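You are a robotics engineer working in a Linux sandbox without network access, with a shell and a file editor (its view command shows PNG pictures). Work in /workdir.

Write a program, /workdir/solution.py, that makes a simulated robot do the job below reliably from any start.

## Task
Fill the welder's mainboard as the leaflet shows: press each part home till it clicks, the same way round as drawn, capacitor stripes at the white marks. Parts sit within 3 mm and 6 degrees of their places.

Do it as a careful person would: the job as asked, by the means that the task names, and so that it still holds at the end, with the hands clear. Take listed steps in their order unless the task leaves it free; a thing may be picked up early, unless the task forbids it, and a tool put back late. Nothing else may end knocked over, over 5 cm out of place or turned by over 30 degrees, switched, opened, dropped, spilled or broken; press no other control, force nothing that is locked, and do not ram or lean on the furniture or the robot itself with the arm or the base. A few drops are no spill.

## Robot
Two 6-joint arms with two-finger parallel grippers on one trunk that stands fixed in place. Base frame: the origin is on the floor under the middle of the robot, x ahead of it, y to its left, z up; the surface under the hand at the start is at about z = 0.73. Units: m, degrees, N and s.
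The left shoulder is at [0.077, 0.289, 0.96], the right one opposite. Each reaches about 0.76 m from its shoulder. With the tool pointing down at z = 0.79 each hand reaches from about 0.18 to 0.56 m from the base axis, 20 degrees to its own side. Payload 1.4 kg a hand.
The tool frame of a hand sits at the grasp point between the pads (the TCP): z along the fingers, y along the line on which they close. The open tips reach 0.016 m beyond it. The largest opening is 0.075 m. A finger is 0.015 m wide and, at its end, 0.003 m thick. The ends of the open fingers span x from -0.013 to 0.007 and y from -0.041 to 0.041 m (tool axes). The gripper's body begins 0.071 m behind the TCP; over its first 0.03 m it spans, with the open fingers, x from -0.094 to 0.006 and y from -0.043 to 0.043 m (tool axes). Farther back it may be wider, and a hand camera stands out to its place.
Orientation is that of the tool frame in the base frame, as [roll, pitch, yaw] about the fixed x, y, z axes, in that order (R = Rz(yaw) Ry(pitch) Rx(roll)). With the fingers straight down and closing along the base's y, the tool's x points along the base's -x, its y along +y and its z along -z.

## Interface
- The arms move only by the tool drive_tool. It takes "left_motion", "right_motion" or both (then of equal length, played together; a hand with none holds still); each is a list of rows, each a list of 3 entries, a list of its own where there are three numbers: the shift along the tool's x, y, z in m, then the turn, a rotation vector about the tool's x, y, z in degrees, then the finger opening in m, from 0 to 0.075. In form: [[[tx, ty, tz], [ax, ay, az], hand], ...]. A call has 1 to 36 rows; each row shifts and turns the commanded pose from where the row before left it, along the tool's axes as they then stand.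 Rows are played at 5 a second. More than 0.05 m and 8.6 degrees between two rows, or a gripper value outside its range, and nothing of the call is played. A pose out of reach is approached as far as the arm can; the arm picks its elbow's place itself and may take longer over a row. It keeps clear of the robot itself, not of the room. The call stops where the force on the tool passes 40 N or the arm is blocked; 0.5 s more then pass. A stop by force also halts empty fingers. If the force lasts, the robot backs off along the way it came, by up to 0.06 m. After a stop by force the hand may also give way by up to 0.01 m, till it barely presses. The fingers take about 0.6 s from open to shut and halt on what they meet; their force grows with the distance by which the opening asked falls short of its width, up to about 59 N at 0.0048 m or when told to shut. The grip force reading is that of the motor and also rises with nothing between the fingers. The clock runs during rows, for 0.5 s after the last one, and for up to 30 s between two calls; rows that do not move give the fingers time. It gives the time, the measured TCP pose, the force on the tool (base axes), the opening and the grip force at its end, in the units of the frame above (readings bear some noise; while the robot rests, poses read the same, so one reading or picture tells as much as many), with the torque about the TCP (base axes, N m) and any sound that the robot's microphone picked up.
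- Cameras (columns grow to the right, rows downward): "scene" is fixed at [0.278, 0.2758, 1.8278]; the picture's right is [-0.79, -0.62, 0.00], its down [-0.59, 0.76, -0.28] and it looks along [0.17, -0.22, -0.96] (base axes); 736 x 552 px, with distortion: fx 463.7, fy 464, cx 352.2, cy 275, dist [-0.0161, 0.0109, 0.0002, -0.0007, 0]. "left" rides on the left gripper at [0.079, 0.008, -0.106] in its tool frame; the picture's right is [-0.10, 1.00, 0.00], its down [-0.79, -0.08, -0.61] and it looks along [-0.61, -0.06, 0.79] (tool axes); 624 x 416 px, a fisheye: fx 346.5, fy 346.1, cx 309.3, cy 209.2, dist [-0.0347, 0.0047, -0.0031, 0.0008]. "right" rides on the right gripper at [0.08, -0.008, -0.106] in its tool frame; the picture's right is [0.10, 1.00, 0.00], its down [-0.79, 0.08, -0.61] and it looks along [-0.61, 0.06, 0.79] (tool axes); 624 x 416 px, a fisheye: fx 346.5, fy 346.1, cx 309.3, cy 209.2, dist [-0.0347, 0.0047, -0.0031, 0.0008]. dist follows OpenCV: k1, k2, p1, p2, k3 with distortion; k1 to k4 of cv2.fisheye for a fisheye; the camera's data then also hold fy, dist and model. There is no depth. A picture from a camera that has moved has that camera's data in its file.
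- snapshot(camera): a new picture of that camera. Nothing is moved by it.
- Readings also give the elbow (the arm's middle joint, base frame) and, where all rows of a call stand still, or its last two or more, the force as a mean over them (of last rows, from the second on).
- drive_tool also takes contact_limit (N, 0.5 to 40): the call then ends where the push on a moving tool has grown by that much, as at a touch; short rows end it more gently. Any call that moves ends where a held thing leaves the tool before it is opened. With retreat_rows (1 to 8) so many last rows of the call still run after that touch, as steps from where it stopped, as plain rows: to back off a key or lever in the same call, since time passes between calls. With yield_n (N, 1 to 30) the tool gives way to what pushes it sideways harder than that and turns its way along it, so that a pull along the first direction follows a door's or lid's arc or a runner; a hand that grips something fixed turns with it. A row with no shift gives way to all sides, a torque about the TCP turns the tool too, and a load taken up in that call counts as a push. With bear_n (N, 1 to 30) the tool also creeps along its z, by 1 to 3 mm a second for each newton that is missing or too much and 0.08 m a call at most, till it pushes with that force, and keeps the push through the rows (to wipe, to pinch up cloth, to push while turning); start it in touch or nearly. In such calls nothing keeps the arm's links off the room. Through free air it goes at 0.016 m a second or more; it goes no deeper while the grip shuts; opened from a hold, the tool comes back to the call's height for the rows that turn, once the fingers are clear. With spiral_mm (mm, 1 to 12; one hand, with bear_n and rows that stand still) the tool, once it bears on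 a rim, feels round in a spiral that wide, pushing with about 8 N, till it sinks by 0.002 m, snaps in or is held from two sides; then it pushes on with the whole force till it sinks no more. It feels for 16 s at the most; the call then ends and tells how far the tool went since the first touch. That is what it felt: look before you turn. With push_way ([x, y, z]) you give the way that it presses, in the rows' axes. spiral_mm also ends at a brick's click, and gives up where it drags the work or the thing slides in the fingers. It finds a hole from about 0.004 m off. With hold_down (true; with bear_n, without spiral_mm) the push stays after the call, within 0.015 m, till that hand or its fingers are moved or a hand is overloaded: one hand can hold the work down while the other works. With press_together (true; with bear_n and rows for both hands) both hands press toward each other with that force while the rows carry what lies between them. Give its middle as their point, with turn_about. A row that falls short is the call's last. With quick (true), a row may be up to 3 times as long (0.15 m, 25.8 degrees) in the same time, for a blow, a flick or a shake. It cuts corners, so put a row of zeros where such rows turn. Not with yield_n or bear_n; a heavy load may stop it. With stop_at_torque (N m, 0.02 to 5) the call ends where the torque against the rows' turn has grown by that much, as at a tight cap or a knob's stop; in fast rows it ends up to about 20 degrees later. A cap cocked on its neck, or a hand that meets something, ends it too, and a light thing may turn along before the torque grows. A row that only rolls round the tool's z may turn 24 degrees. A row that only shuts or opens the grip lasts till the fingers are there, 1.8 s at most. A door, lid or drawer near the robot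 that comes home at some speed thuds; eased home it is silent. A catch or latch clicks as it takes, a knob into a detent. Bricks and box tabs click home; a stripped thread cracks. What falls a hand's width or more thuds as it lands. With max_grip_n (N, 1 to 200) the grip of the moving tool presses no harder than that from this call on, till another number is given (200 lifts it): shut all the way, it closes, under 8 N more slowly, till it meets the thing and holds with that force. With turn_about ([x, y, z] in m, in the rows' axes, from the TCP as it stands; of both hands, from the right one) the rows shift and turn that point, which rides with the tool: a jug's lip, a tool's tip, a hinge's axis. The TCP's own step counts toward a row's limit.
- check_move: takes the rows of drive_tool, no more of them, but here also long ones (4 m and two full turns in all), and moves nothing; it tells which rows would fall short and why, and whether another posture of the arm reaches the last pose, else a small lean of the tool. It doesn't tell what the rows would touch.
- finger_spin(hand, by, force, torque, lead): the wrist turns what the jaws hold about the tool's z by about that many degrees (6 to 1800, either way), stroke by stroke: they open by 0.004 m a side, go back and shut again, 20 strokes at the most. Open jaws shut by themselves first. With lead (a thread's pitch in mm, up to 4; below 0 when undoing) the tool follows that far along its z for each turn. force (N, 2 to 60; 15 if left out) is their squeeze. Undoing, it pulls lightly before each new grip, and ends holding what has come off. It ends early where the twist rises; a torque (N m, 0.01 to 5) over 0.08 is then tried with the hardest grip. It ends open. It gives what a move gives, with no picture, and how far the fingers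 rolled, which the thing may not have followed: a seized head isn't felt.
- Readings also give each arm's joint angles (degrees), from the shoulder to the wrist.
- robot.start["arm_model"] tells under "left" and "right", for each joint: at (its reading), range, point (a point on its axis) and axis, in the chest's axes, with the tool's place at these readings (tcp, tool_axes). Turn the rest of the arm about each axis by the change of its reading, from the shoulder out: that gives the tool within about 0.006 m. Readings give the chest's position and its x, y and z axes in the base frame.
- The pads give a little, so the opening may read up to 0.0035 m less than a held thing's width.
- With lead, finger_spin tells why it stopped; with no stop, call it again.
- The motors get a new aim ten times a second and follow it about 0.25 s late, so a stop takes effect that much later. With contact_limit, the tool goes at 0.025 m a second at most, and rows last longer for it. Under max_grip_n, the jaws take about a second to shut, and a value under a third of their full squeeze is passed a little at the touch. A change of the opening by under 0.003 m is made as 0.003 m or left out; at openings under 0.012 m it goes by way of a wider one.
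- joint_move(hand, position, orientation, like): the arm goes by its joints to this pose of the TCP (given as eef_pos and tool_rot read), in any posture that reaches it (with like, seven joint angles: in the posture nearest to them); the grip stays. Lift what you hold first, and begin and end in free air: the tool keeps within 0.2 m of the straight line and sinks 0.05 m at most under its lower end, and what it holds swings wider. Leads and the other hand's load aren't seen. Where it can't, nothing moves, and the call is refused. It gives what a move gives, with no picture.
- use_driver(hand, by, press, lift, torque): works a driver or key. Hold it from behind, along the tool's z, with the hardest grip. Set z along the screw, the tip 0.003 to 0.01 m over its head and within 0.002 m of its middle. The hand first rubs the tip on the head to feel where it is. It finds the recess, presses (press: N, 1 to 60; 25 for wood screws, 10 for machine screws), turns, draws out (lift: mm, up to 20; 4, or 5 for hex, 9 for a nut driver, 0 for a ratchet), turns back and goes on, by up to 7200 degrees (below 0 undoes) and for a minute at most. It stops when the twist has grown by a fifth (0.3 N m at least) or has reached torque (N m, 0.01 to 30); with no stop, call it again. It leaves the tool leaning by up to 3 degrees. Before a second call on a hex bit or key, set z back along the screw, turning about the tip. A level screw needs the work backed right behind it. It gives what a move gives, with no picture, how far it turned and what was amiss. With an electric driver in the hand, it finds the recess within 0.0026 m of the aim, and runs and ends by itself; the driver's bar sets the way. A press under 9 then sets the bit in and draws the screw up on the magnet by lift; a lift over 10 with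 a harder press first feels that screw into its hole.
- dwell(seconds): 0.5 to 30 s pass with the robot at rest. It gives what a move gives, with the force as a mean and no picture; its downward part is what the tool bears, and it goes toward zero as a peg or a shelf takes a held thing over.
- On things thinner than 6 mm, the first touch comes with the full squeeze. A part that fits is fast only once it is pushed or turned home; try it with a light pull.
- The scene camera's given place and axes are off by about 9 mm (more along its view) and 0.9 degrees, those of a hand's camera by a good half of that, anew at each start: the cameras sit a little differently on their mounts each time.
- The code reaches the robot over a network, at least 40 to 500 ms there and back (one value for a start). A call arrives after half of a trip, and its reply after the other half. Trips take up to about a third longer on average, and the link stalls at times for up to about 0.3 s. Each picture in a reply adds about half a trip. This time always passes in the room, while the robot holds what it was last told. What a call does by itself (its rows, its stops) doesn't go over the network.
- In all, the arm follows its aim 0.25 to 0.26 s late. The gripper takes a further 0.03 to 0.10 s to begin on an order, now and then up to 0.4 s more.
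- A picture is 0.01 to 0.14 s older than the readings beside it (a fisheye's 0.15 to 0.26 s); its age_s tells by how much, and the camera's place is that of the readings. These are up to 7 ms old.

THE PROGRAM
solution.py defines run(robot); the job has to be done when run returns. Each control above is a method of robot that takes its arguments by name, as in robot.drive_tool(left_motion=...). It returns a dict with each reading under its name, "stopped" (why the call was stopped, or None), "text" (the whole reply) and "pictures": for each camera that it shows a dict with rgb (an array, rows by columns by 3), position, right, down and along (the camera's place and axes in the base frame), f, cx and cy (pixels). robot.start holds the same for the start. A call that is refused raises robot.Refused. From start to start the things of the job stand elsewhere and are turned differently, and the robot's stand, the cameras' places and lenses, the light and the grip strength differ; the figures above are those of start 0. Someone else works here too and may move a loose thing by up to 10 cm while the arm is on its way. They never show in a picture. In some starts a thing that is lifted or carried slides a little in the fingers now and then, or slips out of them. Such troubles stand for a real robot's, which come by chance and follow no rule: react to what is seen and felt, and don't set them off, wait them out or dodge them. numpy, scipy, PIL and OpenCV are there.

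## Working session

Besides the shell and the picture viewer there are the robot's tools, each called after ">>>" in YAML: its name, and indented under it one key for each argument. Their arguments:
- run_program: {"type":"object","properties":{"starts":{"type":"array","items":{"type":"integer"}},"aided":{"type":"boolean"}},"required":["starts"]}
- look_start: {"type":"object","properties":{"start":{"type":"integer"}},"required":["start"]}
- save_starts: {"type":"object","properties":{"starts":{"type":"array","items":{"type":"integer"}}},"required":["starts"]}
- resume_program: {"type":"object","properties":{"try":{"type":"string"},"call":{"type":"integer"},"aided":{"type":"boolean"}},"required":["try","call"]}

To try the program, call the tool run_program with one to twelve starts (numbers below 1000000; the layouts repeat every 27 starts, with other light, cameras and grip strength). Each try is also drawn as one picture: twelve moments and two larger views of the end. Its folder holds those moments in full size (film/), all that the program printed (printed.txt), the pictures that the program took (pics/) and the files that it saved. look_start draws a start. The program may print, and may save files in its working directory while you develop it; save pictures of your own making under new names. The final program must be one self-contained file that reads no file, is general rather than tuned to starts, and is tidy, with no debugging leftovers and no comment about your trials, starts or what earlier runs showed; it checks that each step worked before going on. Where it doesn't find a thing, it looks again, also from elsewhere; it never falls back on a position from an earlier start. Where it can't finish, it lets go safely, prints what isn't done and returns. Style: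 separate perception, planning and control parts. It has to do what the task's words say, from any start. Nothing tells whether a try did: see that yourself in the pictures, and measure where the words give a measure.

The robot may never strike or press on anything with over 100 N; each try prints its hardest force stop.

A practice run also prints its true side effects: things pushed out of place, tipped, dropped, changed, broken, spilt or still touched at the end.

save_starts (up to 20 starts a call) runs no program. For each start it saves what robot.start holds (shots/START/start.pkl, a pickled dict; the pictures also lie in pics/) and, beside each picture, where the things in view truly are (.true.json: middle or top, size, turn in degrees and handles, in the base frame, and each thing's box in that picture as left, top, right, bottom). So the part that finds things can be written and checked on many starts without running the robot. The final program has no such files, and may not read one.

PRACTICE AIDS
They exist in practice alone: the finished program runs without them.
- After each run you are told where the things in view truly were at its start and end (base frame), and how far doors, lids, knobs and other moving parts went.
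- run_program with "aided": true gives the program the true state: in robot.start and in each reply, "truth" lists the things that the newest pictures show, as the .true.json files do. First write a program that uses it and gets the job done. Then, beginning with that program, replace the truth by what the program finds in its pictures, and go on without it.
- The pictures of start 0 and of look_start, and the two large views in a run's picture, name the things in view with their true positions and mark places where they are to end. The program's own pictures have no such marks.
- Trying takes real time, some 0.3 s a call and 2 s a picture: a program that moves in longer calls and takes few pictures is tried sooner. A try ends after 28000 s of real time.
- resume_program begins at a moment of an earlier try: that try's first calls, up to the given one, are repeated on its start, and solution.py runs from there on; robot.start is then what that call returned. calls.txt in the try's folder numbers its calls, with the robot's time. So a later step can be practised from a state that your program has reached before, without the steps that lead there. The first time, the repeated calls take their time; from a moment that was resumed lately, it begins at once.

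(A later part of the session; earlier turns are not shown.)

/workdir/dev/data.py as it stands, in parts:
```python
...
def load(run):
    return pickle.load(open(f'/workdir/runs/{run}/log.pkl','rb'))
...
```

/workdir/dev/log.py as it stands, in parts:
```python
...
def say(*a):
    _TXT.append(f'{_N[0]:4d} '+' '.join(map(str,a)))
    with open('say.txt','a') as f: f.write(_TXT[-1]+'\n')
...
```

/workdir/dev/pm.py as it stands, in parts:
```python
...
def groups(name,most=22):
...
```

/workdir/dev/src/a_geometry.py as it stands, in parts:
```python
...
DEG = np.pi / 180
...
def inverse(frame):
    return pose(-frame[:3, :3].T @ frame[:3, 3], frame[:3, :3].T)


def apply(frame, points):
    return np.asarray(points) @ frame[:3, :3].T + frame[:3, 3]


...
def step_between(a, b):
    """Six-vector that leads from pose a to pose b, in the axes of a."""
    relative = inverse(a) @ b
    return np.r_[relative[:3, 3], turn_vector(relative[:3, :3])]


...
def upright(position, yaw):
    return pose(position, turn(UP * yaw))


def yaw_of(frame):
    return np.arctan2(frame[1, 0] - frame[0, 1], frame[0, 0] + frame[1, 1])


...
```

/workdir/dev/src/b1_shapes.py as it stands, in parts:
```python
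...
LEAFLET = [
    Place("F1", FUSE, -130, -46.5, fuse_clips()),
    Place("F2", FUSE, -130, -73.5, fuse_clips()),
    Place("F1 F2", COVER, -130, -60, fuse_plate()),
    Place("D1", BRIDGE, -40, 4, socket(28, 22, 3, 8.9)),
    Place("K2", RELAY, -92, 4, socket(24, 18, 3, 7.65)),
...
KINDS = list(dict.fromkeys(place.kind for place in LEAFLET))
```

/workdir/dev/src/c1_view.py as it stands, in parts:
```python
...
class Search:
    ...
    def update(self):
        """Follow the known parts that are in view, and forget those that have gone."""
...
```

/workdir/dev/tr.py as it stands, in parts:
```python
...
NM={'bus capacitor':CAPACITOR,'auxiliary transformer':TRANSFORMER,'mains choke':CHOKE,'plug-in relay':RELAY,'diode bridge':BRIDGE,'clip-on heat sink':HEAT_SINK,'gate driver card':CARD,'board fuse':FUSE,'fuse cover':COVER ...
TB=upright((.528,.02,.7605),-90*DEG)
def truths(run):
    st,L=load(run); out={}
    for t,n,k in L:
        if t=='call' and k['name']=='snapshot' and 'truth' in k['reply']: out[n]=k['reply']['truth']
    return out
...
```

```bash
cd /workdir/runs; python3 - <<'E'
import pickle,re,collections
R=collections.defaultdict(list)
for s in range(4):
    st,L=pickle.load(open(f'013_start{s}/log.pkl','rb'))
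    rep={n:k['reply'] for t,n,k in L if t=='call'}
    cur=None; seq=[]
    for line in open(f'013_start{s}/say.txt'):
        w=line.split(); n=int(w[0])
        if w[1]=='PLAN':
            m=re.match(r'\s*\d+ PLAN (.*) (left|right) tilt (-?\d+)',line); cur,hand,tilt=m.groups()
        elif w[1]=='touch': seq=[]
        elif re.fullmatch(r'F\d+',w[1]): seq.append(f"{w[1]}:{rep[n][hand+'_force'][2]:.0f}"+('*' if 'SNAP' in line else ''))
        elif w[1]=='!!': seq.append('BLK'+('*' if 'snap' in rep[n]['text'] else ''))
        elif w[1]=='end':
            R[cur].append(f"s{s} {n:4d} {hand[0]} t{tilt} {' '.join(seq[1:])} -> "+re.sub(r'\s+',' ',line.split('end')[1].split(' b0')[0])+(' OK' if 'SNAP' in line else ''))
for k,v in R.items():
    print(k)
    for l in v[:22]: print('   ',l)
E
```

```text
F1
    s0   60 l t10 F13:17* ->  [ 0.3 0.5 -0.9] [ 0.1 0.3 -0.4] OK
    s1   60 l t10 F13:17 F19:24 F25:28 BLK* ->  [0.2 1. 5.6] [51. -0.4 0.2] OK
    s2   70 l t10  ->  [-0.4 0.6 1.5] [-0.1 0.3 -0.1] OK
F1 F2
    s0  142 l t20 F13:18 F19:24 F25:27* ->  [ 0.2 -0.2 -0.2] [ 1.5 -0.4 0.2] OK
    s1  122 l t20 F13:19 F19:24 F25:26* ->  [ 0. -0.5 -0.1] [ 2.1 -0.1 0.4] OK
    s2  149 l t20 F13:15 F19:23 F25:29 F31:32 ->  [0.5 2.3 3.4] [-2. -0.8 -0.1]
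    s2  170 l t20 F13:18 F19:24 F25:28* ->  [-0.1 -0.5 -0.1] [ 1.8 -0.5 -0.4] OK
    s3  151 l t20 F13:17 F19:25 F25:29* ->  [ 0.1 -0.2 -0.2] [ 1.3 -0.2 0.2] OK
D1
    s0  177 l t20 F13:13 F19:22 F25:23 BLK ->  [-0. 1.1 0.5] [ 0.7 -0.2 0.4]
    s0  200 l t20 F13:13 F19:23 F25:25* ->  [0.2 1.3 0.1] [ 0. -0.3 -0. ]
    s0  226 l t20 F13:11 F19:20 F25:28 BLK ->  [0.1 1.1 0.6] [ 1. -0.2 -0. ]
    s0  249 l t20 F13:12 F19:22 F25:27* ->  [0.1 1.2 0.3] [ 0.1 0.1 -0. ]
    s0  290 l t20 F13:13 F19:21* ->  [0. 1. 0.3] [-0.1 0.3 0.2] OK
    s1  152 l t20 F13:10 F19:21* ->  [-0. 0.7 0.7] [0.4 0.1 0.1] OK
    s2  204 l t20 F13:12 F19:16* ->  [0.1 1.4 0.2] [ 0.1 -0. -0.3] OK
    s3  196 l t20 F13:12* ->  [-0.1 0.9 0.3] [-0.3 0.1 0.7] OK
K2
    s0  324 l t20 F13:13 F19:22* ->  [-0.3 -2.3 2.5] [ 0.4 -0.1 0.4] OK
    s1  187 l t20 F13:14 F19:18 F25:28* ->  [-0.1 -0.7 2.9] [ 5. -0.2 0. ] OK
    s2  237 l t20 F13:12 F19:19 F25:27 F31:26 ->  [-0.3 -3.1 5. ] [ 3.2 -0.3 0. ]
    s2  258 l t20 F13:12 F19:18 F25:26 F31:27 ->  [-0.8 -3.5 5.7] [ 3.4 0.1 -0. ]
    s2  283 l t20 F13:12 F19:18 F25:26 F31:27 ->  [-0.4 -2.7 4.8] [ 2.9 -0.4 -0.4]
    s2  303 l t20 F13:11 F19:17 F25:25* ->  [-0.3 -2.3 2.6] [ 0.1 0.3 -0.1] OK
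    s3  228 l t20 F13:13 F19:17 F25:26 F31:27 ->  [-0.1 -0.9 2.5] [ 1.2 -1. 0. ]
    s3  249 l t20 F13:13 F19:17 F25:26 F31:28 ->  [-0.6 -3.5 5.4] [ 3.2 -0.6 -0.1]
    s3  270 l t20 F13:12 F19:18 F25:28 F31:27 ->  [-0.9 -2.6 5.1] [3.8 0.6 0.3]
    s3  291 l t20 F13:12 F19:18 F25:26 F31:27 ->  [-0.3 -2.8 4.6] [ 2.5 -0.6 -0.7]
    s3  333 l t20 F13:13 F19:18 F25:27* ->  [-0.4 -0.8 2.6] [3. 0.6 0.1] OK
K1
    s0  355 l t35 F13:15 F19:22 BLK* ->  [ 1.7 -1.5 -0.3] [ 2.6 0.1 -0.5] OK
    s1  219 l t25 F13:14 F19:22* ->  [ 1.7 0.5 -5.9] [1.6 0.6 0.2] OK
    s3  365 l t20 F13:13 F19:18 F25:28* ->  [ 1. -0.7 0.2] [6.5 0.1 0.9] OK
X1
    s0  395 r t20 F13:13 F19:19* ->  [-0.4 -0.1 2.7] [0.5 1.1 0.3] OK
    s1  290 r t10 F13:12 F19:20* ->  [-0.5 -0.2 2.3] [1.2 0.9 0.4] OK
    s2  352 r t20 F13:12 F19:20* ->  [-0.4 -0.7 2.7] [ 0.5 0.5 -0.2] OK
    s3  398 r t15 F13:13 F19:19* ->  [-0.3 -0.2 2.4] [2. 1. 0.1] OK
X2
    s0  433 r t20 F13:13 F19:24* ->  [ 0.3 -1.2 -0.1] [0.4 0. 0.1] OK
    s1  324 r t20 F13:13 F19:23* ->  [0. 0.5 0.7] [2.8 1. 0.4] OK
    s2  383 r t20 F13:13 F19:24* ->  [ 0.2 -0.8 1.9] [ 3.7 -0.5 0.2] OK
    s3  429 r t20 F13:15 F19:21* ->  [ 0.4 0.5 -0.4] [1.9 0.5 0.2] OK
C5
    s0  468 r t30 F13:13 F19:18 BLK ->  [-0.9 0.6 0.8] [0.7 1.9 0.8]
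    s0  493 r t30 F13:13 F19:22 BLK ->  [-1.1 0.7 1.2] [2.6 2.2 1. ]
    s0  517 r t30 F13:14 F19:22 BLK ->  [-0.9 0.8 0.6] [1. 1.5 0.5]
    s0  540 r t30 F13:11 F19:23 BLK ->  [-0.8 0.8 1. ] [1. 0.5 0.4]
    s0  590 l t20 F13:11 F19:15 F25:26* ->  [-0.5 0.9 0.6] [1.2 0.2 0.2] OK
    s1  361 r t30 F13:12 F19:19 F25:28 BLK ->  [-0.5 -1.3 2.6] [ 2.6 0.8 -0.2]
    s1  385 r t30 F13:12 F19:20 BLK ->  [-0.7 0.4 0.6] [1.1 0.7 0.3]
    s1  411 r t30 F13:15 ->  [20.1 -9.1 8. ] [ 0.6 -3.6 -0.9]
    s1  433 r t30  ->  [ 145.4 -102.4 -29.2] [ 0.5 -3.4 -3.7]
    s1  477 l t20 F13:13 F19:21* ->  [-0.5 1.2 0.1] [ 0.9 -0.6 -0.4] OK
    s2  415 r t30 F13:12 F19:17* ->  [ -0.9 -14. -2.7] [-33.4 0.4 -1.6] OK
    s3  465 r t35 F13:14 F19:17 BLK ->  [-0.9 -1.4 1.2] [0.3 1.5 0.6]
    s3  488 r t35 F13:13 F19:17 BLK ->  [-0.4 -0.2 1.5] [ 1.7 1.6 -0.3]
    s3  512 r t35 F13:13 F19:21 BLK ->  [-1.3 -0.4 0.8] [1.3 1.1 0.4]
    s3  538 r t35 F13:13 F19:22 BLK ->  [-3. -3.4 0.7] [1.2 1.8 0.4]
    s3  588 l t20 F13:12 F19:14 F25:26* ->  [-0. 1.6 0.5] [ 1.9 -0.7 -1.4] OK
C6
    s0  623 r t20 F13:9 F19:18* ->  [-1.3 -0.2 -2.9] [-7.5 0.2 -0.5] OK
    s1  526 l t20 F13:13 F19:17* ->  [-0.3 1.4 -0.7] [ 1.4 -0.8 -1.1] OK
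    s2  447 r t20 F13:12 F19:17* ->  [-0.6 1.4 -1. ] [1.1 0.6 0.4] OK
    s3  622 r t40 F13:13 F19:24 BLK ->  [-0.8 -0.6 1.6] [1.6 1.3 0.9]
    s3  642 r t40  ->  [-2.4 -6.8 7.2] [ 1.1 3.6 -2.4]
    s3  660 r t40  ->  [-1.4 -9.7 6.9] [ 0.9 3.6 -2.4]
    s3  679 r t40  ->  [ 5.4 -24. 2.8] [-1.1 3.5 0.7]
Q1
    s0  656 r t30 F13:9 F19:14* ->  [-0.1 -5. 1. ] [1.2 0.6 0.1] OK
    s1  641 l t30 F13:14 F19:22* ->  [ 0.2 -0.2 -1. ] [-0.3 -0. 1. ] OK
    s2  476 r t25  ->  [-0.1 -8.4 13.2] [1. 1.2 0.6]
    s2  497 r t25  ->  [ -0.3 -40.7 12.6] [-3. -2.3 -1.8]
    s2  516 r t25  ->  [ 17.2 -30.6 19.3] [-4.8 -4.6 -3.7]
    s2  536 r t25  ->  [ 7.4 -43.9 25.3] [-5.2 0.7 2.2]
    s2  593 r t25  ->  [ -4.9 -11.5 10. ] [ 1.2 2.9 -9. ]
    s2  630 r t25  ->  [ 18.4 -39.6 12.2] [-6.6 -1.5 1.4]
    s2  668 r t25  ->  [-0.3 -4.3 11.7] [-9. 1.3 -0.9]
    s2  717 r t25  ->  [ 0. -16.5 17.7] [-0.1 1.5 -1.8]
    s3  760 r t30  ->  [ 27.5 -58.9 29.6] [-7.8 -0.9 -2.1]
    s3  793 r t30  ->  [ 36.2 -93.3 61.7] [-6.3 -0.6 -3.9]
    s3  860 r t30 F13:9 F19:17 BLK* ->  [-0.5 -5.2 1.1] [-1.2 -0.5 -1.7] OK
Q2
    s0  687 r t35 F13:10 F19:16* ->  [ 0.1 -1.4 -1. ] [-0.2 0.1 -0.4] OK
    s1  700 r t20  ->  [ 4.7 -39. 4.3] [-4.1 1.5 0.9]
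    s1  718 r t20  ->  [ 26.6 -65.4 43.4] [-7.1 6. 1.3]
    s2  763 r t30 F13:10 F19:18* ->  [ 0.2 -0.4 -1.1] [ 0.7 -0.1 -1.6] OK
    s3  905 r t40 F13:8 F19:16* ->  [-0.2 -6.4 -0. ] [-0.1 0.7 0.2] OK
G1
    s0  718 r t25  ->  [ 37.4 -41. 5.3] [ 9.1 0.9 -3. ]
    s0  736 r t25  ->  [ 52.2 -74.8 -0.3] [ 7.2 0.3 -3.3]
    s0  770 r t25  ->  [ 99.6 -170.6 -17.4] [16.3 1.3 2.7]
    s0  814 r t25  ->  [-0.3 1.3 4.7] [8.1 4.8 1.6]
    s0  834 r t25  ->  [ 33.8 -15.6 31.5] [20.8 6.5 -2.4]
    s0  919 r t25 F13:12 ->  [ 19.5 -23.7 4.4] [-1.7 -4. -1.4]
    s0  938 r t25  ->  [ 109.4 -201.8 -34.6] [10.2 -0.4 -5.1]
    s1  846 r t25  ->  [ 28.8 -24.5 0.8] [ 6.1 0.4 -0.2]
    s1  866 r t25  ->  [ 31.3 -24.9 0.9] [ 7.4 2.2 -0.7]
    s1  885 r t25  ->  [ 24.7 -14.1 6.5] [ 8.8 -0.4 -3.7]
    s1  926 r t25 F13:11 F19:22* ->  [0.1 0.6 2.5] [ 3.9 0.6 -0.6] OK
    s2  791 r t25  ->  [-1.3 -9.1 10.8] [11.1 3.3 -1.4]
    s2  811 r t25  ->  [ 90.8 -220.7 -31.5] [ 1.6 1.1 -0.7]
    s2  830 r t25  ->  [ 85.1 -207.7 -32.8] [ 2.6 2.1 -0.9]
    s2  854 r t25  ->  [ -1.3 -22.7 0. ] [-16. -0.1 0.2]
    s2  893 r t25  ->  [0.2 4. 5.3] [14.4 0.6 -1. ] OK
    s3  936 r t25  ->  [ 21.3 -10.2 7.4] [10. 0.5 -0.6]
    s3 1025 r t25  ->  [ 46.3 -48. 5.3] [14.5 1. -2. ]
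    s3 1088 r t25  ->  [ 54.5 -37.7 24. ] [29.4 9.3 -3.5]
G2
    s0 1021 r t20 F13:10* ->  [ 0.2 -0.1 -0.7] [-0.2 -0.2 -1.5] OK
    s1  959 r t20 F13:11* ->  [ 0.3 -1. -0. ] [ 0.3 -0.3 -0.6] OK
    s2  923 r t20 F13:11* ->  [-0.5 -6.5 0.7] [0.5 2.2 1. ] OK
    s3 1144 r t20 F13:13* ->  [-0.1 -1.7 -0.9] [-0.4 0.1 -1.4] OK
L1
    s0 1077 r t35 F13:11 F19:19 BLK ->  [-0.2 4.9 -0. ] [1.5 0.3 0.5]
    s0 1099 r t35  ->  [ 74.6 -101.4 -21.4] [32.9 -0.7 -6.4]
    s0 1190 r t35 F13:15 BLK* ->  [-0.5 4.9 -1.9] [0.2 0.3 0.4] OK
    s1  998 r t30 F13:13 F19:17 BLK ->  [ 0.2 12.7 0.7] [ 3.3 -1.6 -0.2]
    s2 1082 r t30  ->  [ 42.9 -62.3 -1.4] [ 7.7 -0.3 -1.8]
    s3 1181 r t35 F13:12 F19:20 BLK ->  [-0.1 4.7 0.9] [3.4 0.8 0.4]
    s3 1288 r t35 F13:13 BLK ->  [-0.5 5.4 1.2] [1.5 0.3 0.5]
    s3 1310 r t35  ->  [ 62.9 -89.6 7.8] [35.8 -2.8 -5.4]
T1
    s0 1227 r t35 F13:12* ->  [-0.8 0.7 1.3] [0.1 0.6 0.1] OK
    s1 1151 r t35 F13:13 BLK ->  [-4.1 2.6 6.5] [ 1.7 0.7 -2.3]
    s1 1174 r t35 F13:12 F19:19 BLK ->  [-4.8 0.9 2.4] [2. 0.3 0.3]
    s1 1202 r t35 F13:14 F19:17 BLK ->  [6.8 0.3 6.3] [ 1.8 0.5 -0.3]
    s1 1225 r t35 F13:12 F19:16* ->  [-3.6 0.6 3. ] [ 2.6 -0.2 -0.5] OK
    s2 1361 r t30  ->  [ 0.7 -5.3 2.4] [ 7. 3.3 -1.7]
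    s2 1401 r t30  ->  [ 152.7 -242.8 -29. ] [ 7.5 -4.6 -5.7]
    s2 1445 r t30  ->  [ 1.3 -3.8 4.1] [ 5.4 3.2 -1. ]
    s2 1468 r t30  ->  [ 70.1 -94.1 7.2] [10.2 0.8 -4.4]
    s2 1551 r t30 F13:12 F19:16 BLK* ->  [-3. -2. 0.8] [ 0. -0.1 1.2] OK
    s3 1467 r t35  ->  [ 141.6 -224.6 6.9] [15.2 3.7 -5.6]
C4
    s0 1266 l t40 F13:14 BLK* ->  [-0.5 -0.6 -0.5] [-0.7 -0. 0.7] OK
    s1 1272 l t40  ->  [-30.5 -32.6 5.6] [ 3.2 -1.6 1.4]
    s1 1296 l t40 BLK ->  [-13.1 -25.4 3.2] [-7.4 1.4 0.3]
    s1 1325 l t40  ->  [-148.2 -278. 334.4] [ 69.7 -30.1 -0.8]
    s1 1347 l t40 F7:1 ->  [-122.4 -232.9 -17.4] [ 6. 0.4 -6.1]
    s1 1388 l t40  ->  [-15.7 -19.8 10.6] [15.9 -7.6 0.4]
    s1 1412 l t40 BLK ->  [-20.5 -19.4 4.1] [ 14.7 -13.2 2. ]
    s1 1438 l t40  ->  [-31.2 -23.9 7.2] [ 2.7 -3.9 0.7]
    s1 1462 l t40  ->  [-163.7 -300.1 -3.8] [ 7.1 -4.3 -1.7]
    s1 1506 l t40 F13:14 BLK* ->  [-3.2 -5.3 -0. ] [ 0.2 -0.6 3.1] OK
    s2 1590 l t35 F7:-2 ->  [-11.5 -3.1 9. ] [ 4.8 -1.3 0.5]
    s2 1635 l t35 BLK ->  [ 0.3 -0.7 15.6] [ 1.7 -3.1 -0.2]
    s2 1661 l t35  ->  [-10.1 -21.7 2.1] [ 0.4 -2.6 -3.3]
    s3 1595 l t40 F13:12 BLK ->  [-4. -3.7 8. ] [ 0.1 -0.1 0.8]
    s3 1620 l t40  ->  [-168. -250.5 -16.9] [19.9 -4.3 -5.6]
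    s3 1642 l t40  ->  [-181. -309.7 -38. ] [-22.5 4. 2.7]
    s3 1664 l t40 F13:17 BLK ->  [-1.6 3.6 3.1] [0.1 0.1 0.2]
    s3 1712 l t40 F13:13 BLK* ->  [ 0.8 0.4 -0.8] [-0.9 -0.1 0.8] OK
C3
    s0 1301 l t35 F13:13 F19:15* ->  [ 0.2 0.6 -0.1] [ 1.3 -0.9 0.1] OK
    s1 1543 l t35 F13:13 BLK* ->  [-2.6 -4. -1.6] [-1.2 0.4 2.3] OK
    s3 1749 l t35 F13:13 F19:14* ->  [-0.1 0.6 1.5] [ 2.4 -1.4 0.7] OK
C2
    s0 1337 l t30 F13:11 F19:23* ->  [ 0.3 2.8 -1.3] [ 0.7 -0.3 0.1] OK
    s1 1577 l t35 F13:13 F19:16* ->  [1.1 5.4 0.6] [ 2. -0.5 -0.8] OK
    s3 1781 l t30 F13:13 F19:13* ->  [ 1.2 2.7 -0.5] [ 1.6 -1. -0.4] OK
C1
    s0 1372 l t35 F13:14 F19:15* ->  [-0.6 0.4 0.3] [ 1.6 -0.3 -0. ] OK
    s1 1607 l t30 F13:12 F19:17* ->  [ 0.3 3.2 -1.4] [ 0.4 -0.3 0.7] OK
    s3 1818 l t35 F13:13 F19:14* ->  [ 0.5 1.6 -1.2] [ 1. -0.2 0.2] OK
F2
    s1   91 l t15  ->  [ 0.1 0.4 -0.9] [-0.1 0. 0.4] OK
```

```bash
cd /workdir/dev; cat logs.py lib.py; python3 - <<'E'
import pickle
st,L=pickle.load(open('../runs/013_start2/log.pkl','rb'))
for t,n,k in L:
    if t=='call' and n in (236,237): print(n,k['name'],k['reply'].get('truth'))
import json,glob
for s in range(20):
    for f in glob.glob(f'../shots/{s}/pics/*scene*.true.json'):
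        T=json.load(open(f)); T=T if isinstance(T,list) else T.get('things',T)
        print(s,[(t['name'],t.get('centre',t.get('top')),t.get('yaw')) for t in T if 'board' in t['name'] and 'fuse' not in t['name']])
E
```

```text
from lib import *
import os
def views(run):
    st,L=load(run); out=[]
    P=[p for p in sorted(glob.glob(f'/workdir/runs/{run}/pics/*.png'),key=lambda p:int(os.path.basename(p).split('_')[0])) if not os.path.basename(p).startswith('000')]
    calls={n:k for t,n,k in L if t=='call'}; shots=[n for n in calls if calls[n]['name']=='snapshot']
    P=P[len(P)-len(shots):]; files=dict(zip(shots,P))
    for t,n,k in L:
        if t=='view' and n in files: out.append(dict(k,n=n,run=run,file=files[n]))
    return st,L,out
def mkview(st,v,tool=None,mount=None,_c={}):
    h=v['hand']; key=(v['run'],h)
    if key not in _c: _c[key]=(Lens(st['pictures'][h]),Gripper(h))
    lens,g=_c[key]
    return View(lens,np.ascontiguousarray(cv2.imread(v['file'])[:,:,::-1]),v['tool'] if tool is None else tool,v['mount'] if mount is None else mount,g.pieces(v['opening']))
def up(a): return np.clip(a,0,255).astype(np.uint8)[::-1,::-1,::-1]
import glob,pickle,sys
for _f in sorted(glob.glob('/workdir/dev/src/*.py')): exec(compile(open(_f).read(),_f,'exec'))
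from data import *
np.set_printoptions(precision=2,suppress=True,linewidth=220)
236 drive_tool [{'name': 'bus capacitor', 'centre': [0.629, 0.289, 0.755], 'size': [0.035, 0.035, 0.05], 'yaw': -72.0, 'tilt': 0, 'foot_top_z': [0.73, 0.78]}, {'name': 'bus capacitor', 'centre': [0.541, 0.323, 0.755], 'size': [0.035, 0.035, 0.05], 'yaw': -106.0, 'tilt': 0, 'foot_top_z': [0.73, 0.78]}, {'name': 'bus capacitor', 'centre': [0.604, 0.411, 0.755], 'size': [0.035, 0.035, 0.05], 'yaw': -69.0, 'tilt': 0, 'foot_top_z': [0.73, 0.78]}, {'name': 'bus capacitor', 'centre': [0.484, 0.394, 0.755], 'size': [0.035, 0.035, 0.05], 'yaw': -74.0, 'tilt': 0, 'foot_top_z': [0.73, 0.78]}, {'name': 'auxiliary transformer', 'centre': [0.612, -0.194, 0.751], 'size': [0.044, 0.036, 0.043], 'yaw': -90.0, 'tilt': 0, 'foot_top_z': [0.73, 0.773]}, {'name': 'mains choke', 'centre': [0.634, -0.33, 0.753], 'size': [0.037, 0.022, 0.046], 'yaw': -116.0, 'tilt': 0, 'foot_top_z': [0.73, 0.775]}, {'name': 'plug-in relay', 'centre': [0.408, 0.16, 0.747], 'size': [0.03, 0.024, 0.034], 'yaw': -83.0, 'tilt': 0, 'foot_top_z': [0.73, 0.764]}, {'name': 'plug-in relay', 'centre': [0.53, 0.112, 0.779], 'size': [0.03, 0.024, 0.034], 'yaw': -90.0, 'tilt': 7, 'foot_top_z': [0.761, 0.798]}, {'name': 'diode bridge', 'centre': [0.532, 0.06, 0.771], 'size': [0.034, 0.028, 0.019], 'yaw': -91.0, 'tilt': 0, 'foot_top_z': [0.761, 0.78]}, {'name': 'clip-on heat sink', 'centre': [0.393, -0.128, 0.748], 'size': [0.032, 0.02, 0.036], 'yaw': -97.0, 'tilt': 0, 'foot_top_z': [0.73, 0.766]}, {'name': 'clip-on heat sink', 'centre': [0.485, -0.218, 0.748], 'size': [0.032, 0.02, 0.036], 'yaw': -94.0, 'tilt': 0, 'foot_top_z': [0.73, 0.766]}, {'name': 'gate driver card', 'centre': [0.489, -0.326, 0.752], 'size': [0.054, 0.013, 0.044], 'yaw': -72.0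, 'tilt': 0, 'foot_top_z': [0.73, 0.774]}, {'name': 'gate driver card', 'centre': [0.482, -0.412, 0.752], 'size': [0.054, 0.013, 0.044], 'yaw': -124.0, 'tilt': 0, 'foot_top_z': [0.73, 0.774]}, {'name': 'board fuse', 'centre': [0.297, 0.155, 0.735], 'size': [0.038, 0.01, 0.01], 'yaw': -65.0, 'tilt': 0, 'foot_top_z': [0.73, 0.74]}, {'name': 'board fuse', 'centre': [0.482, 0.15, 0.772], 'size': [0.038, 0.01, 0.01], 'yaw': -90.0, 'tilt': 49, 'foot_top_z': [0.765, 0.779]}, {'name': 'fuse cover', 'centre': [0.468, 0.15, 0.772], 'size': [0.056, 0.054, 0.024], 'yaw': -90.0, 'tilt': 0, 'foot_top_z': [0.76, 0.784]}]
237 snapshot [{'name': 'bus capacitor', 'centre': [0.629, 0.289, 0.755], 'size': [0.035, 0.035, 0.05], 'yaw': -72.0, 'tilt': 0, 'foot_top_z': [0.73, 0.78]}, {'name': 'bus capacitor', 'centre': [0.541, 0.323, 0.755], 'size': [0.035, 0.035, 0.05], 'yaw': -106.0, 'tilt': 0, 'foot_top_z': [0.73, 0.78]}, {'name': 'bus capacitor', 'centre': [0.604, 0.411, 0.755], 'size': [0.035, 0.035, 0.05], 'yaw': -69.0, 'tilt': 0, 'foot_top_z': [0.73, 0.78]}, {'name': 'bus capacitor', 'centre': [0.484, 0.394, 0.755], 'size': [0.035, 0.035, 0.05], 'yaw': -74.0, 'tilt': 0, 'foot_top_z': [0.73, 0.78]}, {'name': 'auxiliary transformer', 'centre': [0.612, -0.194, 0.751], 'size': [0.044, 0.036, 0.043], 'yaw': -90.0, 'tilt': 0, 'foot_top_z': [0.73, 0.773]}, {'name': 'mains choke', 'centre': [0.634, -0.33, 0.753], 'size': [0.037, 0.022, 0.046], 'yaw': -116.0, 'tilt': 0, 'foot_top_z': [0.73, 0.775]}, {'name': 'plug-in relay', 'centre': [0.408, 0.16, 0.747], 'size': [0.03, 0.024, 0.034], 'yaw': -83.0, 'tilt': 0, 'foot_top_z': [0.73, 0.764]}, {'name': 'plug-in relay', 'centre': [0.53, 0.112, 0.779], 'size': [0.03, 0.024, 0.034], 'yaw': -90.0, 'tilt': 7, 'foot_top_z': [0.761, 0.798]}, {'name': 'diode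 bridge', 'centre': [0.532, 0.06, 0.771], 'size': [0.034, 0.028, 0.019], 'yaw': -91.0, 'tilt': 0, 'foot_top_z': [0.761, 0.78]}, {'name': 'clip-on heat sink', 'centre': [0.393, -0.128, 0.748], 'size': [0.032, 0.02, 0.036], 'yaw': -97.0, 'tilt': 0, 'foot_top_z': [0.73, 0.766]}, {'name': 'clip-on heat sink', 'centre': [0.485, -0.218, 0.748], 'size': [0.032, 0.02, 0.036], 'yaw': -94.0, 'tilt': 0, 'foot_top_z': [0.73, 0.766]}, {'name': 'gate driver card', 'centre': [0.489, -0.326, 0.752], 'size': [0.054, 0.013, 0.044], 'yaw': -72.0, 'tilt': 0, 'foot_top_z': [0.73, 0.774]}, {'name': 'gate driver card', 'centre': [0.482, -0.412, 0.752], 'size': [0.054, 0.013, 0.044], 'yaw': -124.0, 'tilt': 0, 'foot_top_z': [0.73, 0.774]}, {'name': 'board fuse', 'centre': [0.297, 0.155, 0.735], 'size': [0.038, 0.01, 0.01], 'yaw': -65.0, 'tilt': 0, 'foot_top_z': [0.73, 0.74]}, {'name': 'board fuse', 'centre': [0.482, 0.15, 0.772], 'size': [0.038, 0.01, 0.01], 'yaw': -90.0, 'tilt': 49, 'foot_top_z': [0.765, 0.779]}, {'name': 'fuse cover', 'centre': [0.468, 0.15, 0.772], 'size': [0.056, 0.054, 0.024], 'yaw': -90.0, 'tilt': 0, 'foot_top_z': [0.76, 0.784]}]
0 []
1 []
2 []
3 []
4 []
5 []
6 []
7 []
8 []
9 []
10 []
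11 []
12 []
13 []
14 []
15 []
16 []
17 []
18 []
19 []
```

```bash
cd /workdir/dev; cat > tt.py <<'E'
from tr import *
import re
NM.update({'terminal block':None})
def table(run,lo,hi):
    st,L=load(run); T=truths(run); tags={}
    for line in open(f'/workdir/runs/{run}/say.txt'):
        w=line.split(); tags.setdefault(int(w[0]),w[1]+('*' if 'SNAP' in line else ''))
    held={n:k for t,n,k in L if t=='held'}
    for t,n,o in L:
        if t=='observe' and lo<=n<=hi:
            kind=KINDS[o['kind']]; est=TB@inverse(o['board'])@o['part']; c=apply(est,kind.middle)
            free=TB@inverse(o['board'])@held[n]['free']
            C=[t for t in T[n] if NM.get(t['name']) is kind]
            if not C: print(n,kind.name,'-'); continue
            t=min(C,key=lambda t:np.linalg.norm(t['centre']-c))
            pl=min((p for p in LEAFLET if p.kind is kind),key=lambda p:np.linalg.norm((TB@p.seat)[:3,3]-c)); S=TB@pl.seat
            print(n,tags.get(n,'').ljust(6),pl.label,'true',(apply(inverse(S),t['centre'])-kind.middle).round(4)*1e3,'tilt',t['tilt'],'yaw',t['yaw']+90,'| est',(apply(inverse(S),c)-kind.middle).round(4)*1e3,(step_between(S,est)[3:]/DEG).round(1),'free',(apply(inverse(S),apply(free,kind.middle))-kind.middle).round(4)*1e3,(step_between(S,free)[3]/DEG).round(1))
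if __name__=='__main__':
    for a in sys.argv[1:]:
        s,lo,hi=a.split(':'); print('--',a); table(s if '_' in s else f'013_start{s}',int(lo),int(hi))
E
OMP_NUM_THREADS=1 python3 tt.py 0:150:325 2:210:305 3:205:335
```

```text
-- 0:150:325
156        D1 true [ 0. -4. 71.] tilt 1 yaw 0.0 | est [ 1.  -0.3 70. ] [-0.6 -0.1 -0.8] free [ 0.8 -8.3 78.7] 5.5
158 hover  D1 true [ 2. -4. 25.] tilt 8 yaw 1.0 | est [ 1.5 -2.  24.2] [-7.1 -3.9  0.5] free [ 1.5 -2.  24.2] -7.2
160 hover  D1 true [ 3. -4. 13.] tilt 8 yaw 0.0 | est [ 3.4 -2.  12.6] [-7.4 -4.8 -0. ] free [ 3.4 -2.  12.7] -7.6
166 touch  D1 true [ 2. -4.  6.] tilt 8 yaw 0.0 | est [ 2.2 -2.7  4.7] [-7.6 -4.3  0.2] free [ 2.1 -2.8  4.8] -7.8
168 sweep  D1 true [0. 1. 3.] tilt 9 yaw 0.0 | est [-0.5  2.4  2.2] [-8.  -4.5  0.1] free [-0.5  2.2  2.3] -8.3
170 sweep  D1 true [-1.  1.  3.] tilt 9 yaw 0.0 | est [-0.6  2.5  2.2] [-8.2 -4.5 -0.3] free [-0.7  2.3  2.4] -8.6
177 end    D1 true [0. 0. 1.] tilt 1 yaw 0.0 | est [0.  1.1 0.4] [ 0.7 -0.2  0.4] free [0.  0.7 0.6] 0.4
183        D1 true [-4. -9. 67.] tilt 2 yaw 0.0 | est [-4.5 -6.6 66.3] [-2.3  1.7  0.3] free [-4.5 -6.7 66.3] -2.6
185 hover  D1 true [ 4. -4. 24.] tilt 10 yaw 0.0 | est [ 3.3 -2.3 22.3] [-8.3 -5.8 -0.1] free [ 3.3 -2.4 22.3] -8.5
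187 hover  D1 true [ 4. -4. 14.] tilt 11 yaw 0.0 | est [ 4.4 -2.7 13.2] [-9.2 -5.6  0.2] free [ 4.4 -2.8 13.3] -9.4
190 touch  D1 true [ 4. -4.  6.] tilt 11 yaw 0.0 | est [ 4.2 -2.7  4.9] [-9.5 -5.9 -0.2] free [ 4.2 -2.8  4.9] -9.7
192 sweep  D1 true [1. 2. 6.] tilt 11 yaw 0.0 | est [1.5 3.3 4.6] [-9.7 -6.2 -0.3] free [1.5 3.3 4.6] -10.0
194 sweep  D1 true [-1.  1.  4.] tilt 11 yaw 0.0 | est [-0.9  3.   2.7] [-10.3  -6.2  -0.6] free [-0.9  2.7  2.9] -10.7
200 end    D1 true [0. 0. 1.] tilt 0 yaw 0.0 | est [0.1 1.3 0.2] [ 0.  -0.3 -0. ] free [0.1 0.8 0.5] -0.5
203        D1 true [-1. -3. 66.] tilt 0 yaw 0.0 | est [-1.2 -4.3 69.2] [4.3 0.2 0.3] free [-1.2 -4.5 69.5] 4.8
205 hover  D1 true [ 0.  2. 19.] tilt 14 yaw 0.0 | est [-0.7  4.4 17.4] [-12.4  -6.2   0. ] free [-0.7  4.2 17.5] -12.9
207 hover  D1 true [ 2.  0. 10.] tilt 11 yaw 0.0 | est [2.  0.8 8.8] [-10.1  -5.6  -0.2] free [2.  0.7 8.8] -10.2
215 touch  D1 true [-1. -2.  5.] tilt 11 yaw 0.0 | est [-0.7  0.3  3.6] [-9.9 -4.7  0.1] free [-0.7  0.3  3.6] -10.0
217 sweep  D1 true [-1. -1.  5.] tilt 11 yaw 0.0 | est [-0.8  0.4  3.6] [-10.1  -5.   -0.1] free [-0.8  0.4  3.7] -10.1
219 sweep  D1 true [-1.  1.  4.] tilt 11 yaw 0.0 | est [-0.8  3.   2.8] [-10.1  -5.1  -0.2] free [-0.8  2.9  2.8] -10.5
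226 end    D1 true [0. 0. 1.] tilt 1 yaw 0.0 | est [0.1 1.  0.4] [ 1.  -0.2 -0. ] free [0.1 0.7 0.6] 0.8
232        D1 true [ -5. -11.  64.] tilt 3 yaw 0.0 | est [-5.6 -8.4 63. ] [-2.5  1.6  0.2] free [-5.6 -8.5 63. ] -2.6
234 hover  D1 true [ 2. -2. 28.] tilt 12 yaw 0.0 | est [ 1.9 -0.  26.7] [-9.7 -6.5  0. ] free [ 1.9 -0.  26.7] -9.8
236 hover  D1 true [ 4. -3. 15.] tilt 12 yaw 0.0 | est [ 3.5 -0.7 13.4] [-10.6  -6.8  -0.1] free [ 3.5 -0.8 13.5] -10.7
239 touch  D1 true [ 2. -5.  6.] tilt 13 yaw 0.0 | est [ 2.1 -3.6  4.9] [-11.3  -6.6  -0.1] free [ 2.1 -3.7  5. ] -11.5
241 sweep  D1 true [-1.  1.  4.] tilt 13 yaw 0.0 | est [-0.9  2.5  3. ] [-11.1  -7.2  -0.4] free [-0.9  2.4  3. ] -11.4
243 sweep  D1 true [-1.  1.  4.] tilt 13 yaw 0.0 | est [-0.9  3.1  2.9] [-11.2  -7.2  -0.4] free [-1.  3.  3.] -11.5
249 end    D1 true [0. 0. 1.] tilt 0 yaw 0.0 | est [0.1 1.2 0.3] [ 0.1  0.1 -0. ] free [0.  0.7 0.5] -0.3
252 RESULT D1 true [-1. -2. 68.] tilt 1 yaw 0.0 | est [-0.3  1.6 66.8] [ 0.2 -0.3 -0.3] free [-0.3  1.6 66.8] 0.0
272        D1 true [ 2. -5. 66.] tilt 1 yaw 0.0 | est [ 2.8 -1.5 65.5] [-0.9  0.  -0.7] free [ 2.8 -1.6 65.6] -1.1
274 hover  D1 true [ 4. -5. 24.] tilt 8 yaw 0.0 | est [ 3.7 -2.7 23.5] [-6.7 -3.6  0.5] free [ 3.7 -2.7 23.5] -6.8
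276 hover  D1 true [ 3. -3. 16.] tilt 8 yaw 0.0 | est [ 2.9 -1.3 14.6] [-7.4 -4.9 -0.3] free [ 2.9 -1.3 14.6] -7.4
281 touch  D1 true [ 0. -7.  6.] tilt 9 yaw 0.0 | est [ 0.3 -5.   4.9] [-8.1 -4.3  0. ] free [ 0.2 -5.3  5.1] -8.5
283 sweep  D1 true [-1. -5.  6.] tilt 9 yaw 0.0 | est [-0.9 -3.5  4.7] [-8.2 -4.5 -0.2] free [-0.9 -3.5  4.7] -8.3
285 sweep  D1 true [-1.  1.  3.] tilt 8 yaw 0.0 | est [-0.7  2.1  2.3] [-7.8 -4.9 -0.4] free [-0.8  1.9  2.4] -8.2
290 end*   D1 true [0. 0. 1.] tilt 1 yaw 0.0 | est [0.1 1.  0.2] [-0.1  0.3  0.2] free [0.1 0.8 0.3] -0.5
304        K2 true [-2.   0.  67.5] tilt 3 yaw 0.0 | est [-1.1  0.  70.6] [ 0.   0.1 -0.3] free [-1.1  0.4 70.2] -0.8
306 hover  K2 true [ 1.   0.  21.5] tilt 7 yaw 1.0 | est [-0.1 -0.7 24.9] [-8.2 -4.6  0.3] free [ 0.1  0.1 23.9] -9.4
308 hover  K2 true [3.  3.  9.5] tilt 7 yaw 0.0 | est [ 1.6  1.9 11.4] [-9.4 -5.3  0.1] free [ 1.6  1.9 11.3] -9.6
315 touch  K2 true [3.  0.  5.5] tilt 6 yaw 0.0 | est [ 2.8 -0.4  7. ] [-8.1 -4.9  0.3] free [ 2.8 -0.4  6.9] -8.3
317 sweep  K2 true [1.  1.  4.5] tilt 7 yaw 0.0 | est [0.9 0.9 6.9] [-8.5 -5.   0.7] free [0.9 1.  6.9] -8.7
319 sweep  K2 true [-1.   1.   2.5] tilt 7 yaw 0.0 | est [-1.7  0.6  4.7] [-8.8 -4.7  0.2] free [-1.7  0.7  4.6] -9.1
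324 end*   K2 true [ 0.  -1.   0.5] tilt 5 yaw 0.0 | est [-0.3 -2.3  2.5] [ 0.4 -0.1  0.4] free [-0.3 -2.4  2.4] -0.1
-- 2:210:305
219        K2 true [ 3.   0.  62.5] tilt 5 yaw -1.0 | est [ 2.8 -2.7 63.4] [-0.4  0.2 -0.9] free [ 2.8 -2.7 63.4] -0.4
221 hover  K2 true [ 4.   2.  22.5] tilt 6 yaw 1.0 | est [ 2.9  0.6 24.7] [-7.5 -4.7  0.9] free [ 2.9  0.6 24.7] -7.4
223 hover  K2 true [ 3.   1.  10.5] tilt 6 yaw -1.0 | est [ 2.8  0.5 13.3] [-8.2 -5.  -0.4] free [ 2.8  0.5 13.3] -8.1
226 touch  K2 true [ 3.  -1.   5.5] tilt 7 yaw -1.0 | est [ 2.1 -1.8  8.3] [-8.9 -5.2 -0.5] free [ 2.1 -1.7  8.2] -8.9
228 sweep  K2 true [1.  1.  4.5] tilt 7 yaw -1.0 | est [0.6 0.5 7.4] [-9.4 -5.3 -0.4] free [0.6 0.5 7.3] -9.5
230 sweep  K2 true [-1.   1.   2.5] tilt 7 yaw -1.0 | est [-1.7  0.4  5.1] [-10.   -5.4  -1.3] free [-1.7  0.4  5. ] -10.2
237 end    K2 true [ 0.  -2.   1.5] tilt 7 yaw 0.0 | est [-0.4 -4.   4.5] [ 3.2 -0.3  0. ] free [-0.4 -3.5  4.2] 8.1
240        K2 true [-1.  -4.  61.5] tilt 7 yaw 0.0 | est [-1.  -4.1 63.5] [ 2.6 -0.6  0.3] free [-1.  -4.1 63.5] 2.7
242 hover  K2 true [ 0.  -2.  22.5] tilt 9 yaw 1.0 | est [-1.2 -3.2 26.2] [-9.7 -5.9  1. ] free [-1.2 -3.2 26.3] -9.6
244 hover  K2 true [4.  0.  7.5] tilt 10 yaw 0.0 | est [ 2.7 -1.1 10.1] [-11.4  -6.6  -0. ] free [ 2.7 -1.1 10.1] -11.4
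247 touch  K2 true [3.  0.  5.5] tilt 10 yaw 0.0 | est [ 2.7 -0.8  7.9] [-11.7  -6.6   0. ] free [ 2.7 -0.7  7.9] -11.7
249 sweep  K2 true [2.  2.  5.5] tilt 11 yaw 0.0 | est [1.6 1.6 7.5] [-12.3  -7.   -0.4] free [1.6 1.6 7.5] -12.3
251 sweep  K2 true [-2.   2.   3.5] tilt 11 yaw 0.0 | est [-2.6  1.6  6.3] [-12.9  -7.   -0.6] free [-2.6  1.6  6.3] -12.9
258 end    K2 true [ 0.  -1.   1.5] tilt 7 yaw 0.0 | est [-0.7 -4.4  5.1] [ 3.4  0.1 -0. ] free [-0.7 -4.5  5.2] 4.0
261        K2 true [ 0.  -2.  64.5] tilt 7 yaw 0.0 | est [-0.4 -2.1 66.1] [ 2.4 -0.6 -0.1] free [-0.4 -2.1 66.1] 2.5
263 hover  K2 true [ 0.   3.  23.5] tilt 9 yaw 1.0 | est [-1.3  0.9 26.7] [-9.6 -6.   1.2] free [-1.3  0.8 26.8] -9.3
265 hover  K2 true [3.  7.  9.5] tilt 9 yaw 0.0 | est [ 2.2  5.9 12.1] [-11.5  -6.5  -0. ] free [ 2.2  5.9 12.1] -11.5
272 touch  K2 true [2.  2.  4.5] tilt 10 yaw 0.0 | est [1.3 0.7 7.3] [-10.8  -7.2  -0.5] free [1.3 0.7 7.3] -10.9
274 sweep  K2 true [2.  2.  4.5] tilt 10 yaw 0.0 | est [1.  1.2 7.2] [-11.3  -7.4  -0.6] free [1.  1.2 7.2] -11.3
276 sweep  K2 true [-2.   2.   2.5] tilt 10 yaw 0.0 | est [-2.2  1.1  5.3] [-11.9  -6.9  -1. ] free [-2.2  1.   5.3] -11.9
283 end    K2 true [ 0.  -1.   1.5] tilt 7 yaw 0.0 | est [-0.6 -3.6  4.4] [ 2.9 -0.4 -0.4] free [-0.6 -3.6  4.3] 3.2
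286        K2 true [ 0.  -2.  64.5] tilt 7 yaw 0.0 | est [-0.4 -1.9 66.3] [ 2.7 -0.8 -0.2] free [-0.4 -1.9 66.3] 2.7
288 hover  K2 true [ 2.   1.  24.5] tilt 10 yaw 1.0 | est [ 1.1  0.1 27.5] [-11.3  -7.1   0.9] free [ 1.  -0.1 27.8] -10.9
290 hover  K2 true [3.  1.  8.5] tilt 11 yaw 0.0 | est [ 2.5  0.1 11.1] [-13.   -7.5   0.2] free [ 2.5  0.1 11.1] -12.9
293 touch  K2 true [3.  2.  5.5] tilt 11 yaw 1.0 | est [2.7 1.1 7.5] [-13.1  -7.7  -0.2] free [2.7 1.1 7.5] -13.1
295 sweep  K2 true [2.  3.  5.5] tilt 12 yaw 0.0 | est [1.2 2.3 7.4] [-14.   -7.9  -0.4] free [1.2 2.3 7.4] -14.0
297 sweep  K2 true [-2.   2.   3.5] tilt 13 yaw 0.0 | est [-2.3  1.9  5.4] [-14.5  -7.8  -0.5] free [-2.3  1.9  5.5] -14.4
303 end*   K2 true [ 0.  -1.   0.5] tilt 5 yaw 0.0 | est [-0.2 -2.4  2.5] [ 0.1  0.3 -0.1] free [-0.3 -2.4  2.5] -0.0
-- 3:205:335
210        K2 true [ 0.   0.  64.5] tilt 5 yaw 0.0 | est [-0.1 -0.9 66.2] [ 0.1  0.  -0.2] free [-0.1 -0.9 66.2] 0.2
212 hover  K2 true [ 1.   0.  21.5] tilt 6 yaw 1.0 | est [ 0.9 -0.1 23.3] [-8.5 -4.6  1.3] free [ 0.9 -0.1 23.3] -8.5
214 hover  K2 true [ 3.   2.  10.5] tilt 6 yaw -1.0 | est [ 2.4  1.7 12.5] [-7.6 -5.2 -0.5] free [ 2.4  1.7 12.5] -7.5
217 touch  K2 true [2.  0.  5.5] tilt 6 yaw -1.0 | est [ 1.4 -0.4  7. ] [-8.5 -4.4 -0.3] free [ 1.4 -0.4  7. ] -8.5
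219 sweep  K2 true [-1.   1.   2.5] tilt 7 yaw -1.0 | est [-1.7  0.2  5. ] [-9.6 -5.1 -0.8] free [-1.7  0.2  5. ] -9.6
221 sweep  K2 true [-1.   1.   2.5] tilt 7 yaw -1.0 | est [-1.7  0.5  4.9] [-9.9 -5.  -1.2] free [-1.7  0.5  4.9] -9.9
228 end    K2 true [ 0.  -1.   1.5] tilt 7 yaw 0.0 | est [-0.4 -1.2  2.5] [ 1.2 -1.   0. ] free [-0.4  0.3  1.5] 16.7
231        K2 true [ 0.  -2.  65.5] tilt 7 yaw 0.0 | est [-0.4 -2.6 67. ] [ 1.7 -0.3 -0.2] free [-0.4 -2.6 67. ] 1.7
233 hover  K2 true [ 2.   0.  21.5] tilt 9 yaw 1.0 | est [ 1.6 -0.6 23.5] [-10.4  -6.1   1.5] free [ 1.7 -0.4 23.3] -10.6
235 hover  K2 true [3.  0.  9.5] tilt 9 yaw 0.0 | est [ 2.4 -0.9 11. ] [-10.8  -6.7  -0.2] free [ 2.4 -0.9 11. ] -10.8
238 touch  K2 true [ 2.  -1.   5.5] tilt 9 yaw 0.0 | est [ 1.9 -2.1  8.1] [-11.   -6.6  -0.2] free [ 1.8 -2.1  8.1] -11.0
240 sweep  K2 true [-1.   2.   2.5] tilt 10 yaw 0.0 | est [-2.   1.   5.1] [-12.   -6.3  -0.2] free [-2.   1.   5.1] -12.0
242 sweep  K2 true [-2.   2.   2.5] tilt 10 yaw 0.0 | est [-2.1  1.2  5. ] [-12.2  -6.3  -0.4] free [-2.1  1.2  5. ] -12.2
249 end    K2 true [ 0.  -2.   1.5] tilt 8 yaw 0.0 | est [-0.8 -4.4  5. ] [ 3.2 -0.6 -0.1] free [-0.8 -3.4  4.2] 9.3
252        K2 true [ 0.  -2.  64.5] tilt 8 yaw 0.0 | est [-0.4 -2.8 66.5] [ 2.9 -1.  -0.8] free [-0.4 -2.8 66.5] 2.9
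254 hover  K2 true [ 3.   4.  24.5] tilt 9 yaw 1.0 | est [ 2.2  4.4 25.7] [-11.   -6.7   1.5] free [ 2.2  4.4 25.7] -11.0
256 hover  K2 true [1.  3.  9.5] tilt 9 yaw 0.0 | est [ 0.8  2.6 11.9] [-10.3  -6.4  -0.4] free [ 0.8  2.6 11.9] -10.3
259 touch  K2 true [1.  1.  4.5] tilt 9 yaw 0.0 | est [0.1 0.7 7. ] [-10.9  -6.3  -0.4] free [0.  0.7 7. ] -10.9
261 sweep  K2 true [-2.   1.   2.5] tilt 10 yaw -1.0 | est [-2.   0.7  5.2] [-11.2  -6.6  -1.1] free [-2.   0.7  5.2] -11.3
263 sweep  K2 true [-2.   2.   2.5] tilt 10 yaw -1.0 | est [-2.   0.9  5.2] [-11.6  -6.7  -1.6] free [-2.   0.9  5.2] -11.6
270 end    K2 true [ 0.  -2.   1.5] tilt 8 yaw 0.0 | est [-0.7 -3.7  4.4] [3.8 0.6 0.3] free [-0.6 -2.5  3.6] 11.7
273        K2 true [ 0.  -2.  64.5] tilt 7 yaw 0.0 | est [-0.5 -3.  66.4] [ 2.8 -0.7 -0.2] free [-0.5 -3.  66.4] 2.9
275 hover  K2 true [ 1.   1.  20.5] tilt 10 yaw 1.0 | est [ 0.7  0.9 21.6] [-11.   -7.7   0.3] free [ 0.7  0.9 21.7] -10.7
277 hover  K2 true [ 2.   1.  12.5] tilt 10 yaw 1.0 | est [ 1.7  1.1 13.6] [-11.8  -7.8  -0.5] free [ 1.7  1.1 13.7] -11.6
280 touch  K2 true [ 1.  -1.   5.5] tilt 10 yaw 1.0 | est [ 1.  -0.8  7.3] [-12.7  -7.1   0.1] free [ 1.  -0.8  7.4] -12.6
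282 sweep  K2 true [-2.   2.   3.5] tilt 11 yaw 0.0 | est [-1.9  1.8  4.7] [-13.4  -7.1   0. ] free [-1.9  1.7  4.8] -13.2
284 sweep  K2 true [-2.   2.   3.5] tilt 11 yaw 0.0 | est [-2.1  1.9  4.7] [-13.8  -7.   -0. ] free [-2.1  1.8  4.8] -13.6
291 end    K2 true [ 0.  -2.   1.5] tilt 8 yaw -1.0 | est [-0.6 -3.7  4.3] [ 2.5 -0.6 -0.7] free [-0.4 -2.9  3.6] 9.7
294 RESULT K2 true [ 0.  -1.  67.5] tilt 8 yaw -1.0 | est [-0.1 -1.9 68.9] [ 2.9 -1.1 -0.6] free [-0.1 -1.9 68.9] 3.3
314        K2 true [ 1.  -1.  67.5] tilt 0 yaw 1.0 | est [ 1.2 -1.  70. ] [-3.8 -0.2  1.1] free [ 1.2 -0.8 69.6] -4.7
316 hover  K2 true [ 4.   4.  26.5] tilt 6 yaw 0.0 | est [ 3.1  3.9 28. ] [-7.8 -5.2  0.1] free [ 3.1  4.  27.8] -8.6
318 hover  K2 true [ 3.   3.  12.5] tilt 6 yaw 0.0 | est [ 2.1  1.8 14.8] [-6.9 -5.1  0. ] free [ 2.2  2.1 14.3] -7.9
323 touch  K2 true [ 2.  -1.   5.5] tilt 7 yaw 0.0 | est [ 2.  -1.7  7.9] [-8.4 -4.9 -1. ] free [ 2.  -1.8  7.9] -9.4
325 sweep  K2 true [-1.   1.   2.5] tilt 7 yaw 0.0 | est [-1.5  0.2  5.3] [-8.9 -5.1 -0.9] free [-1.5  0.3  5.1] -9.8
327 sweep  K2 true [-1.   1.   2.5] tilt 7 yaw -1.0 | est [-1.6  0.3  5.3] [-9.2 -5.2 -1.2] free [-1.6  0.5  5.1] -10.0
333 end*   K2 true [ 0.  -1.   0.5] tilt 4 yaw 0.0 | est [-0.2 -1.6  2. ] [3.  0.6 0.1] free [-0.2 -2.   2.3] -0.1
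```

```bash
cd /workdir/dev; cat > tt2.py <<'E'
from tr import *
import collections
R=collections.defaultdict(list)
for s in range(4):
    run=f'013_start{s}'; st,L=load(run); T=truths(run)
    obsn={n:k for t,n,k in L if t=='observe'}; vw={n:k for t,n,k in L if t=='view'}
    for t,n,k in L:
        if t=='held' and n not in obsn:
            kind=KINDS[k['kind']]; v=vw[n]; fr=v['tool']@k['taken']; c=apply(fr,kind.middle)
            C=[t for t in T[n] if NM.get(t['name']) is kind]
            if not C: continue
            t0=min(C,key=lambda t:np.linalg.norm(t['centre']-c)); 
            if np.linalg.norm(t0['centre']-c)>.02: continue
            nx=min(m for m in obsn if m>n); o=obsn[nx]
            if nx-n>8: continue
            est=TB@inverse(o['board'])@o['part']; C=[t for t in T[nx] if NM.get(t['name']) is kind]; t1=min(C,key=lambda t:np.linalg.norm(t['centre']-apply(est,kind.middle)))
            d=apply(inverse(est),t1['centre'])-kind.middle
            R[kind.name].append(f"s{s} {n} tool tilt {np.degrees(np.arccos(-v['tool'][2,2])):.0f} shut: true tilt {t0['tilt']} z {t0['centre'][2]-.73-kind.middle[2]:.4f} carry: true tilt {t1['tilt']} est {(step_between(upright((0,0,0),yaw_of(est)),est)[3:5]/DEG).round(1)} true-est {(d*1e3).round(1)}")
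for k,v in R.items(): print(k); print('  '+'\n  '.join(v))
E
OMP_NUM_THREADS=1 python3 tt2.py
```

```text
Traceback (most recent call last):
  File "/workdir/dev/tt2.py", line 16, in <module>
    est=TB@inverse(o['board'])@o['part']; C=[t for t in T[nx] if NM.get(t['name']) is kind]; t1=min(C,key=lambda t:np.linalg.norm(t['centre']-apply(est,kind.middle)))
                                                                                                ~~~^^^^^^^^^^^^^^^^^^^^^^^^^^^^^^^^^^^^^^^^^^^^^^^^^^^^^^^^^^^^^^^^^^^
ValueError: min() iterable argument is empty
```

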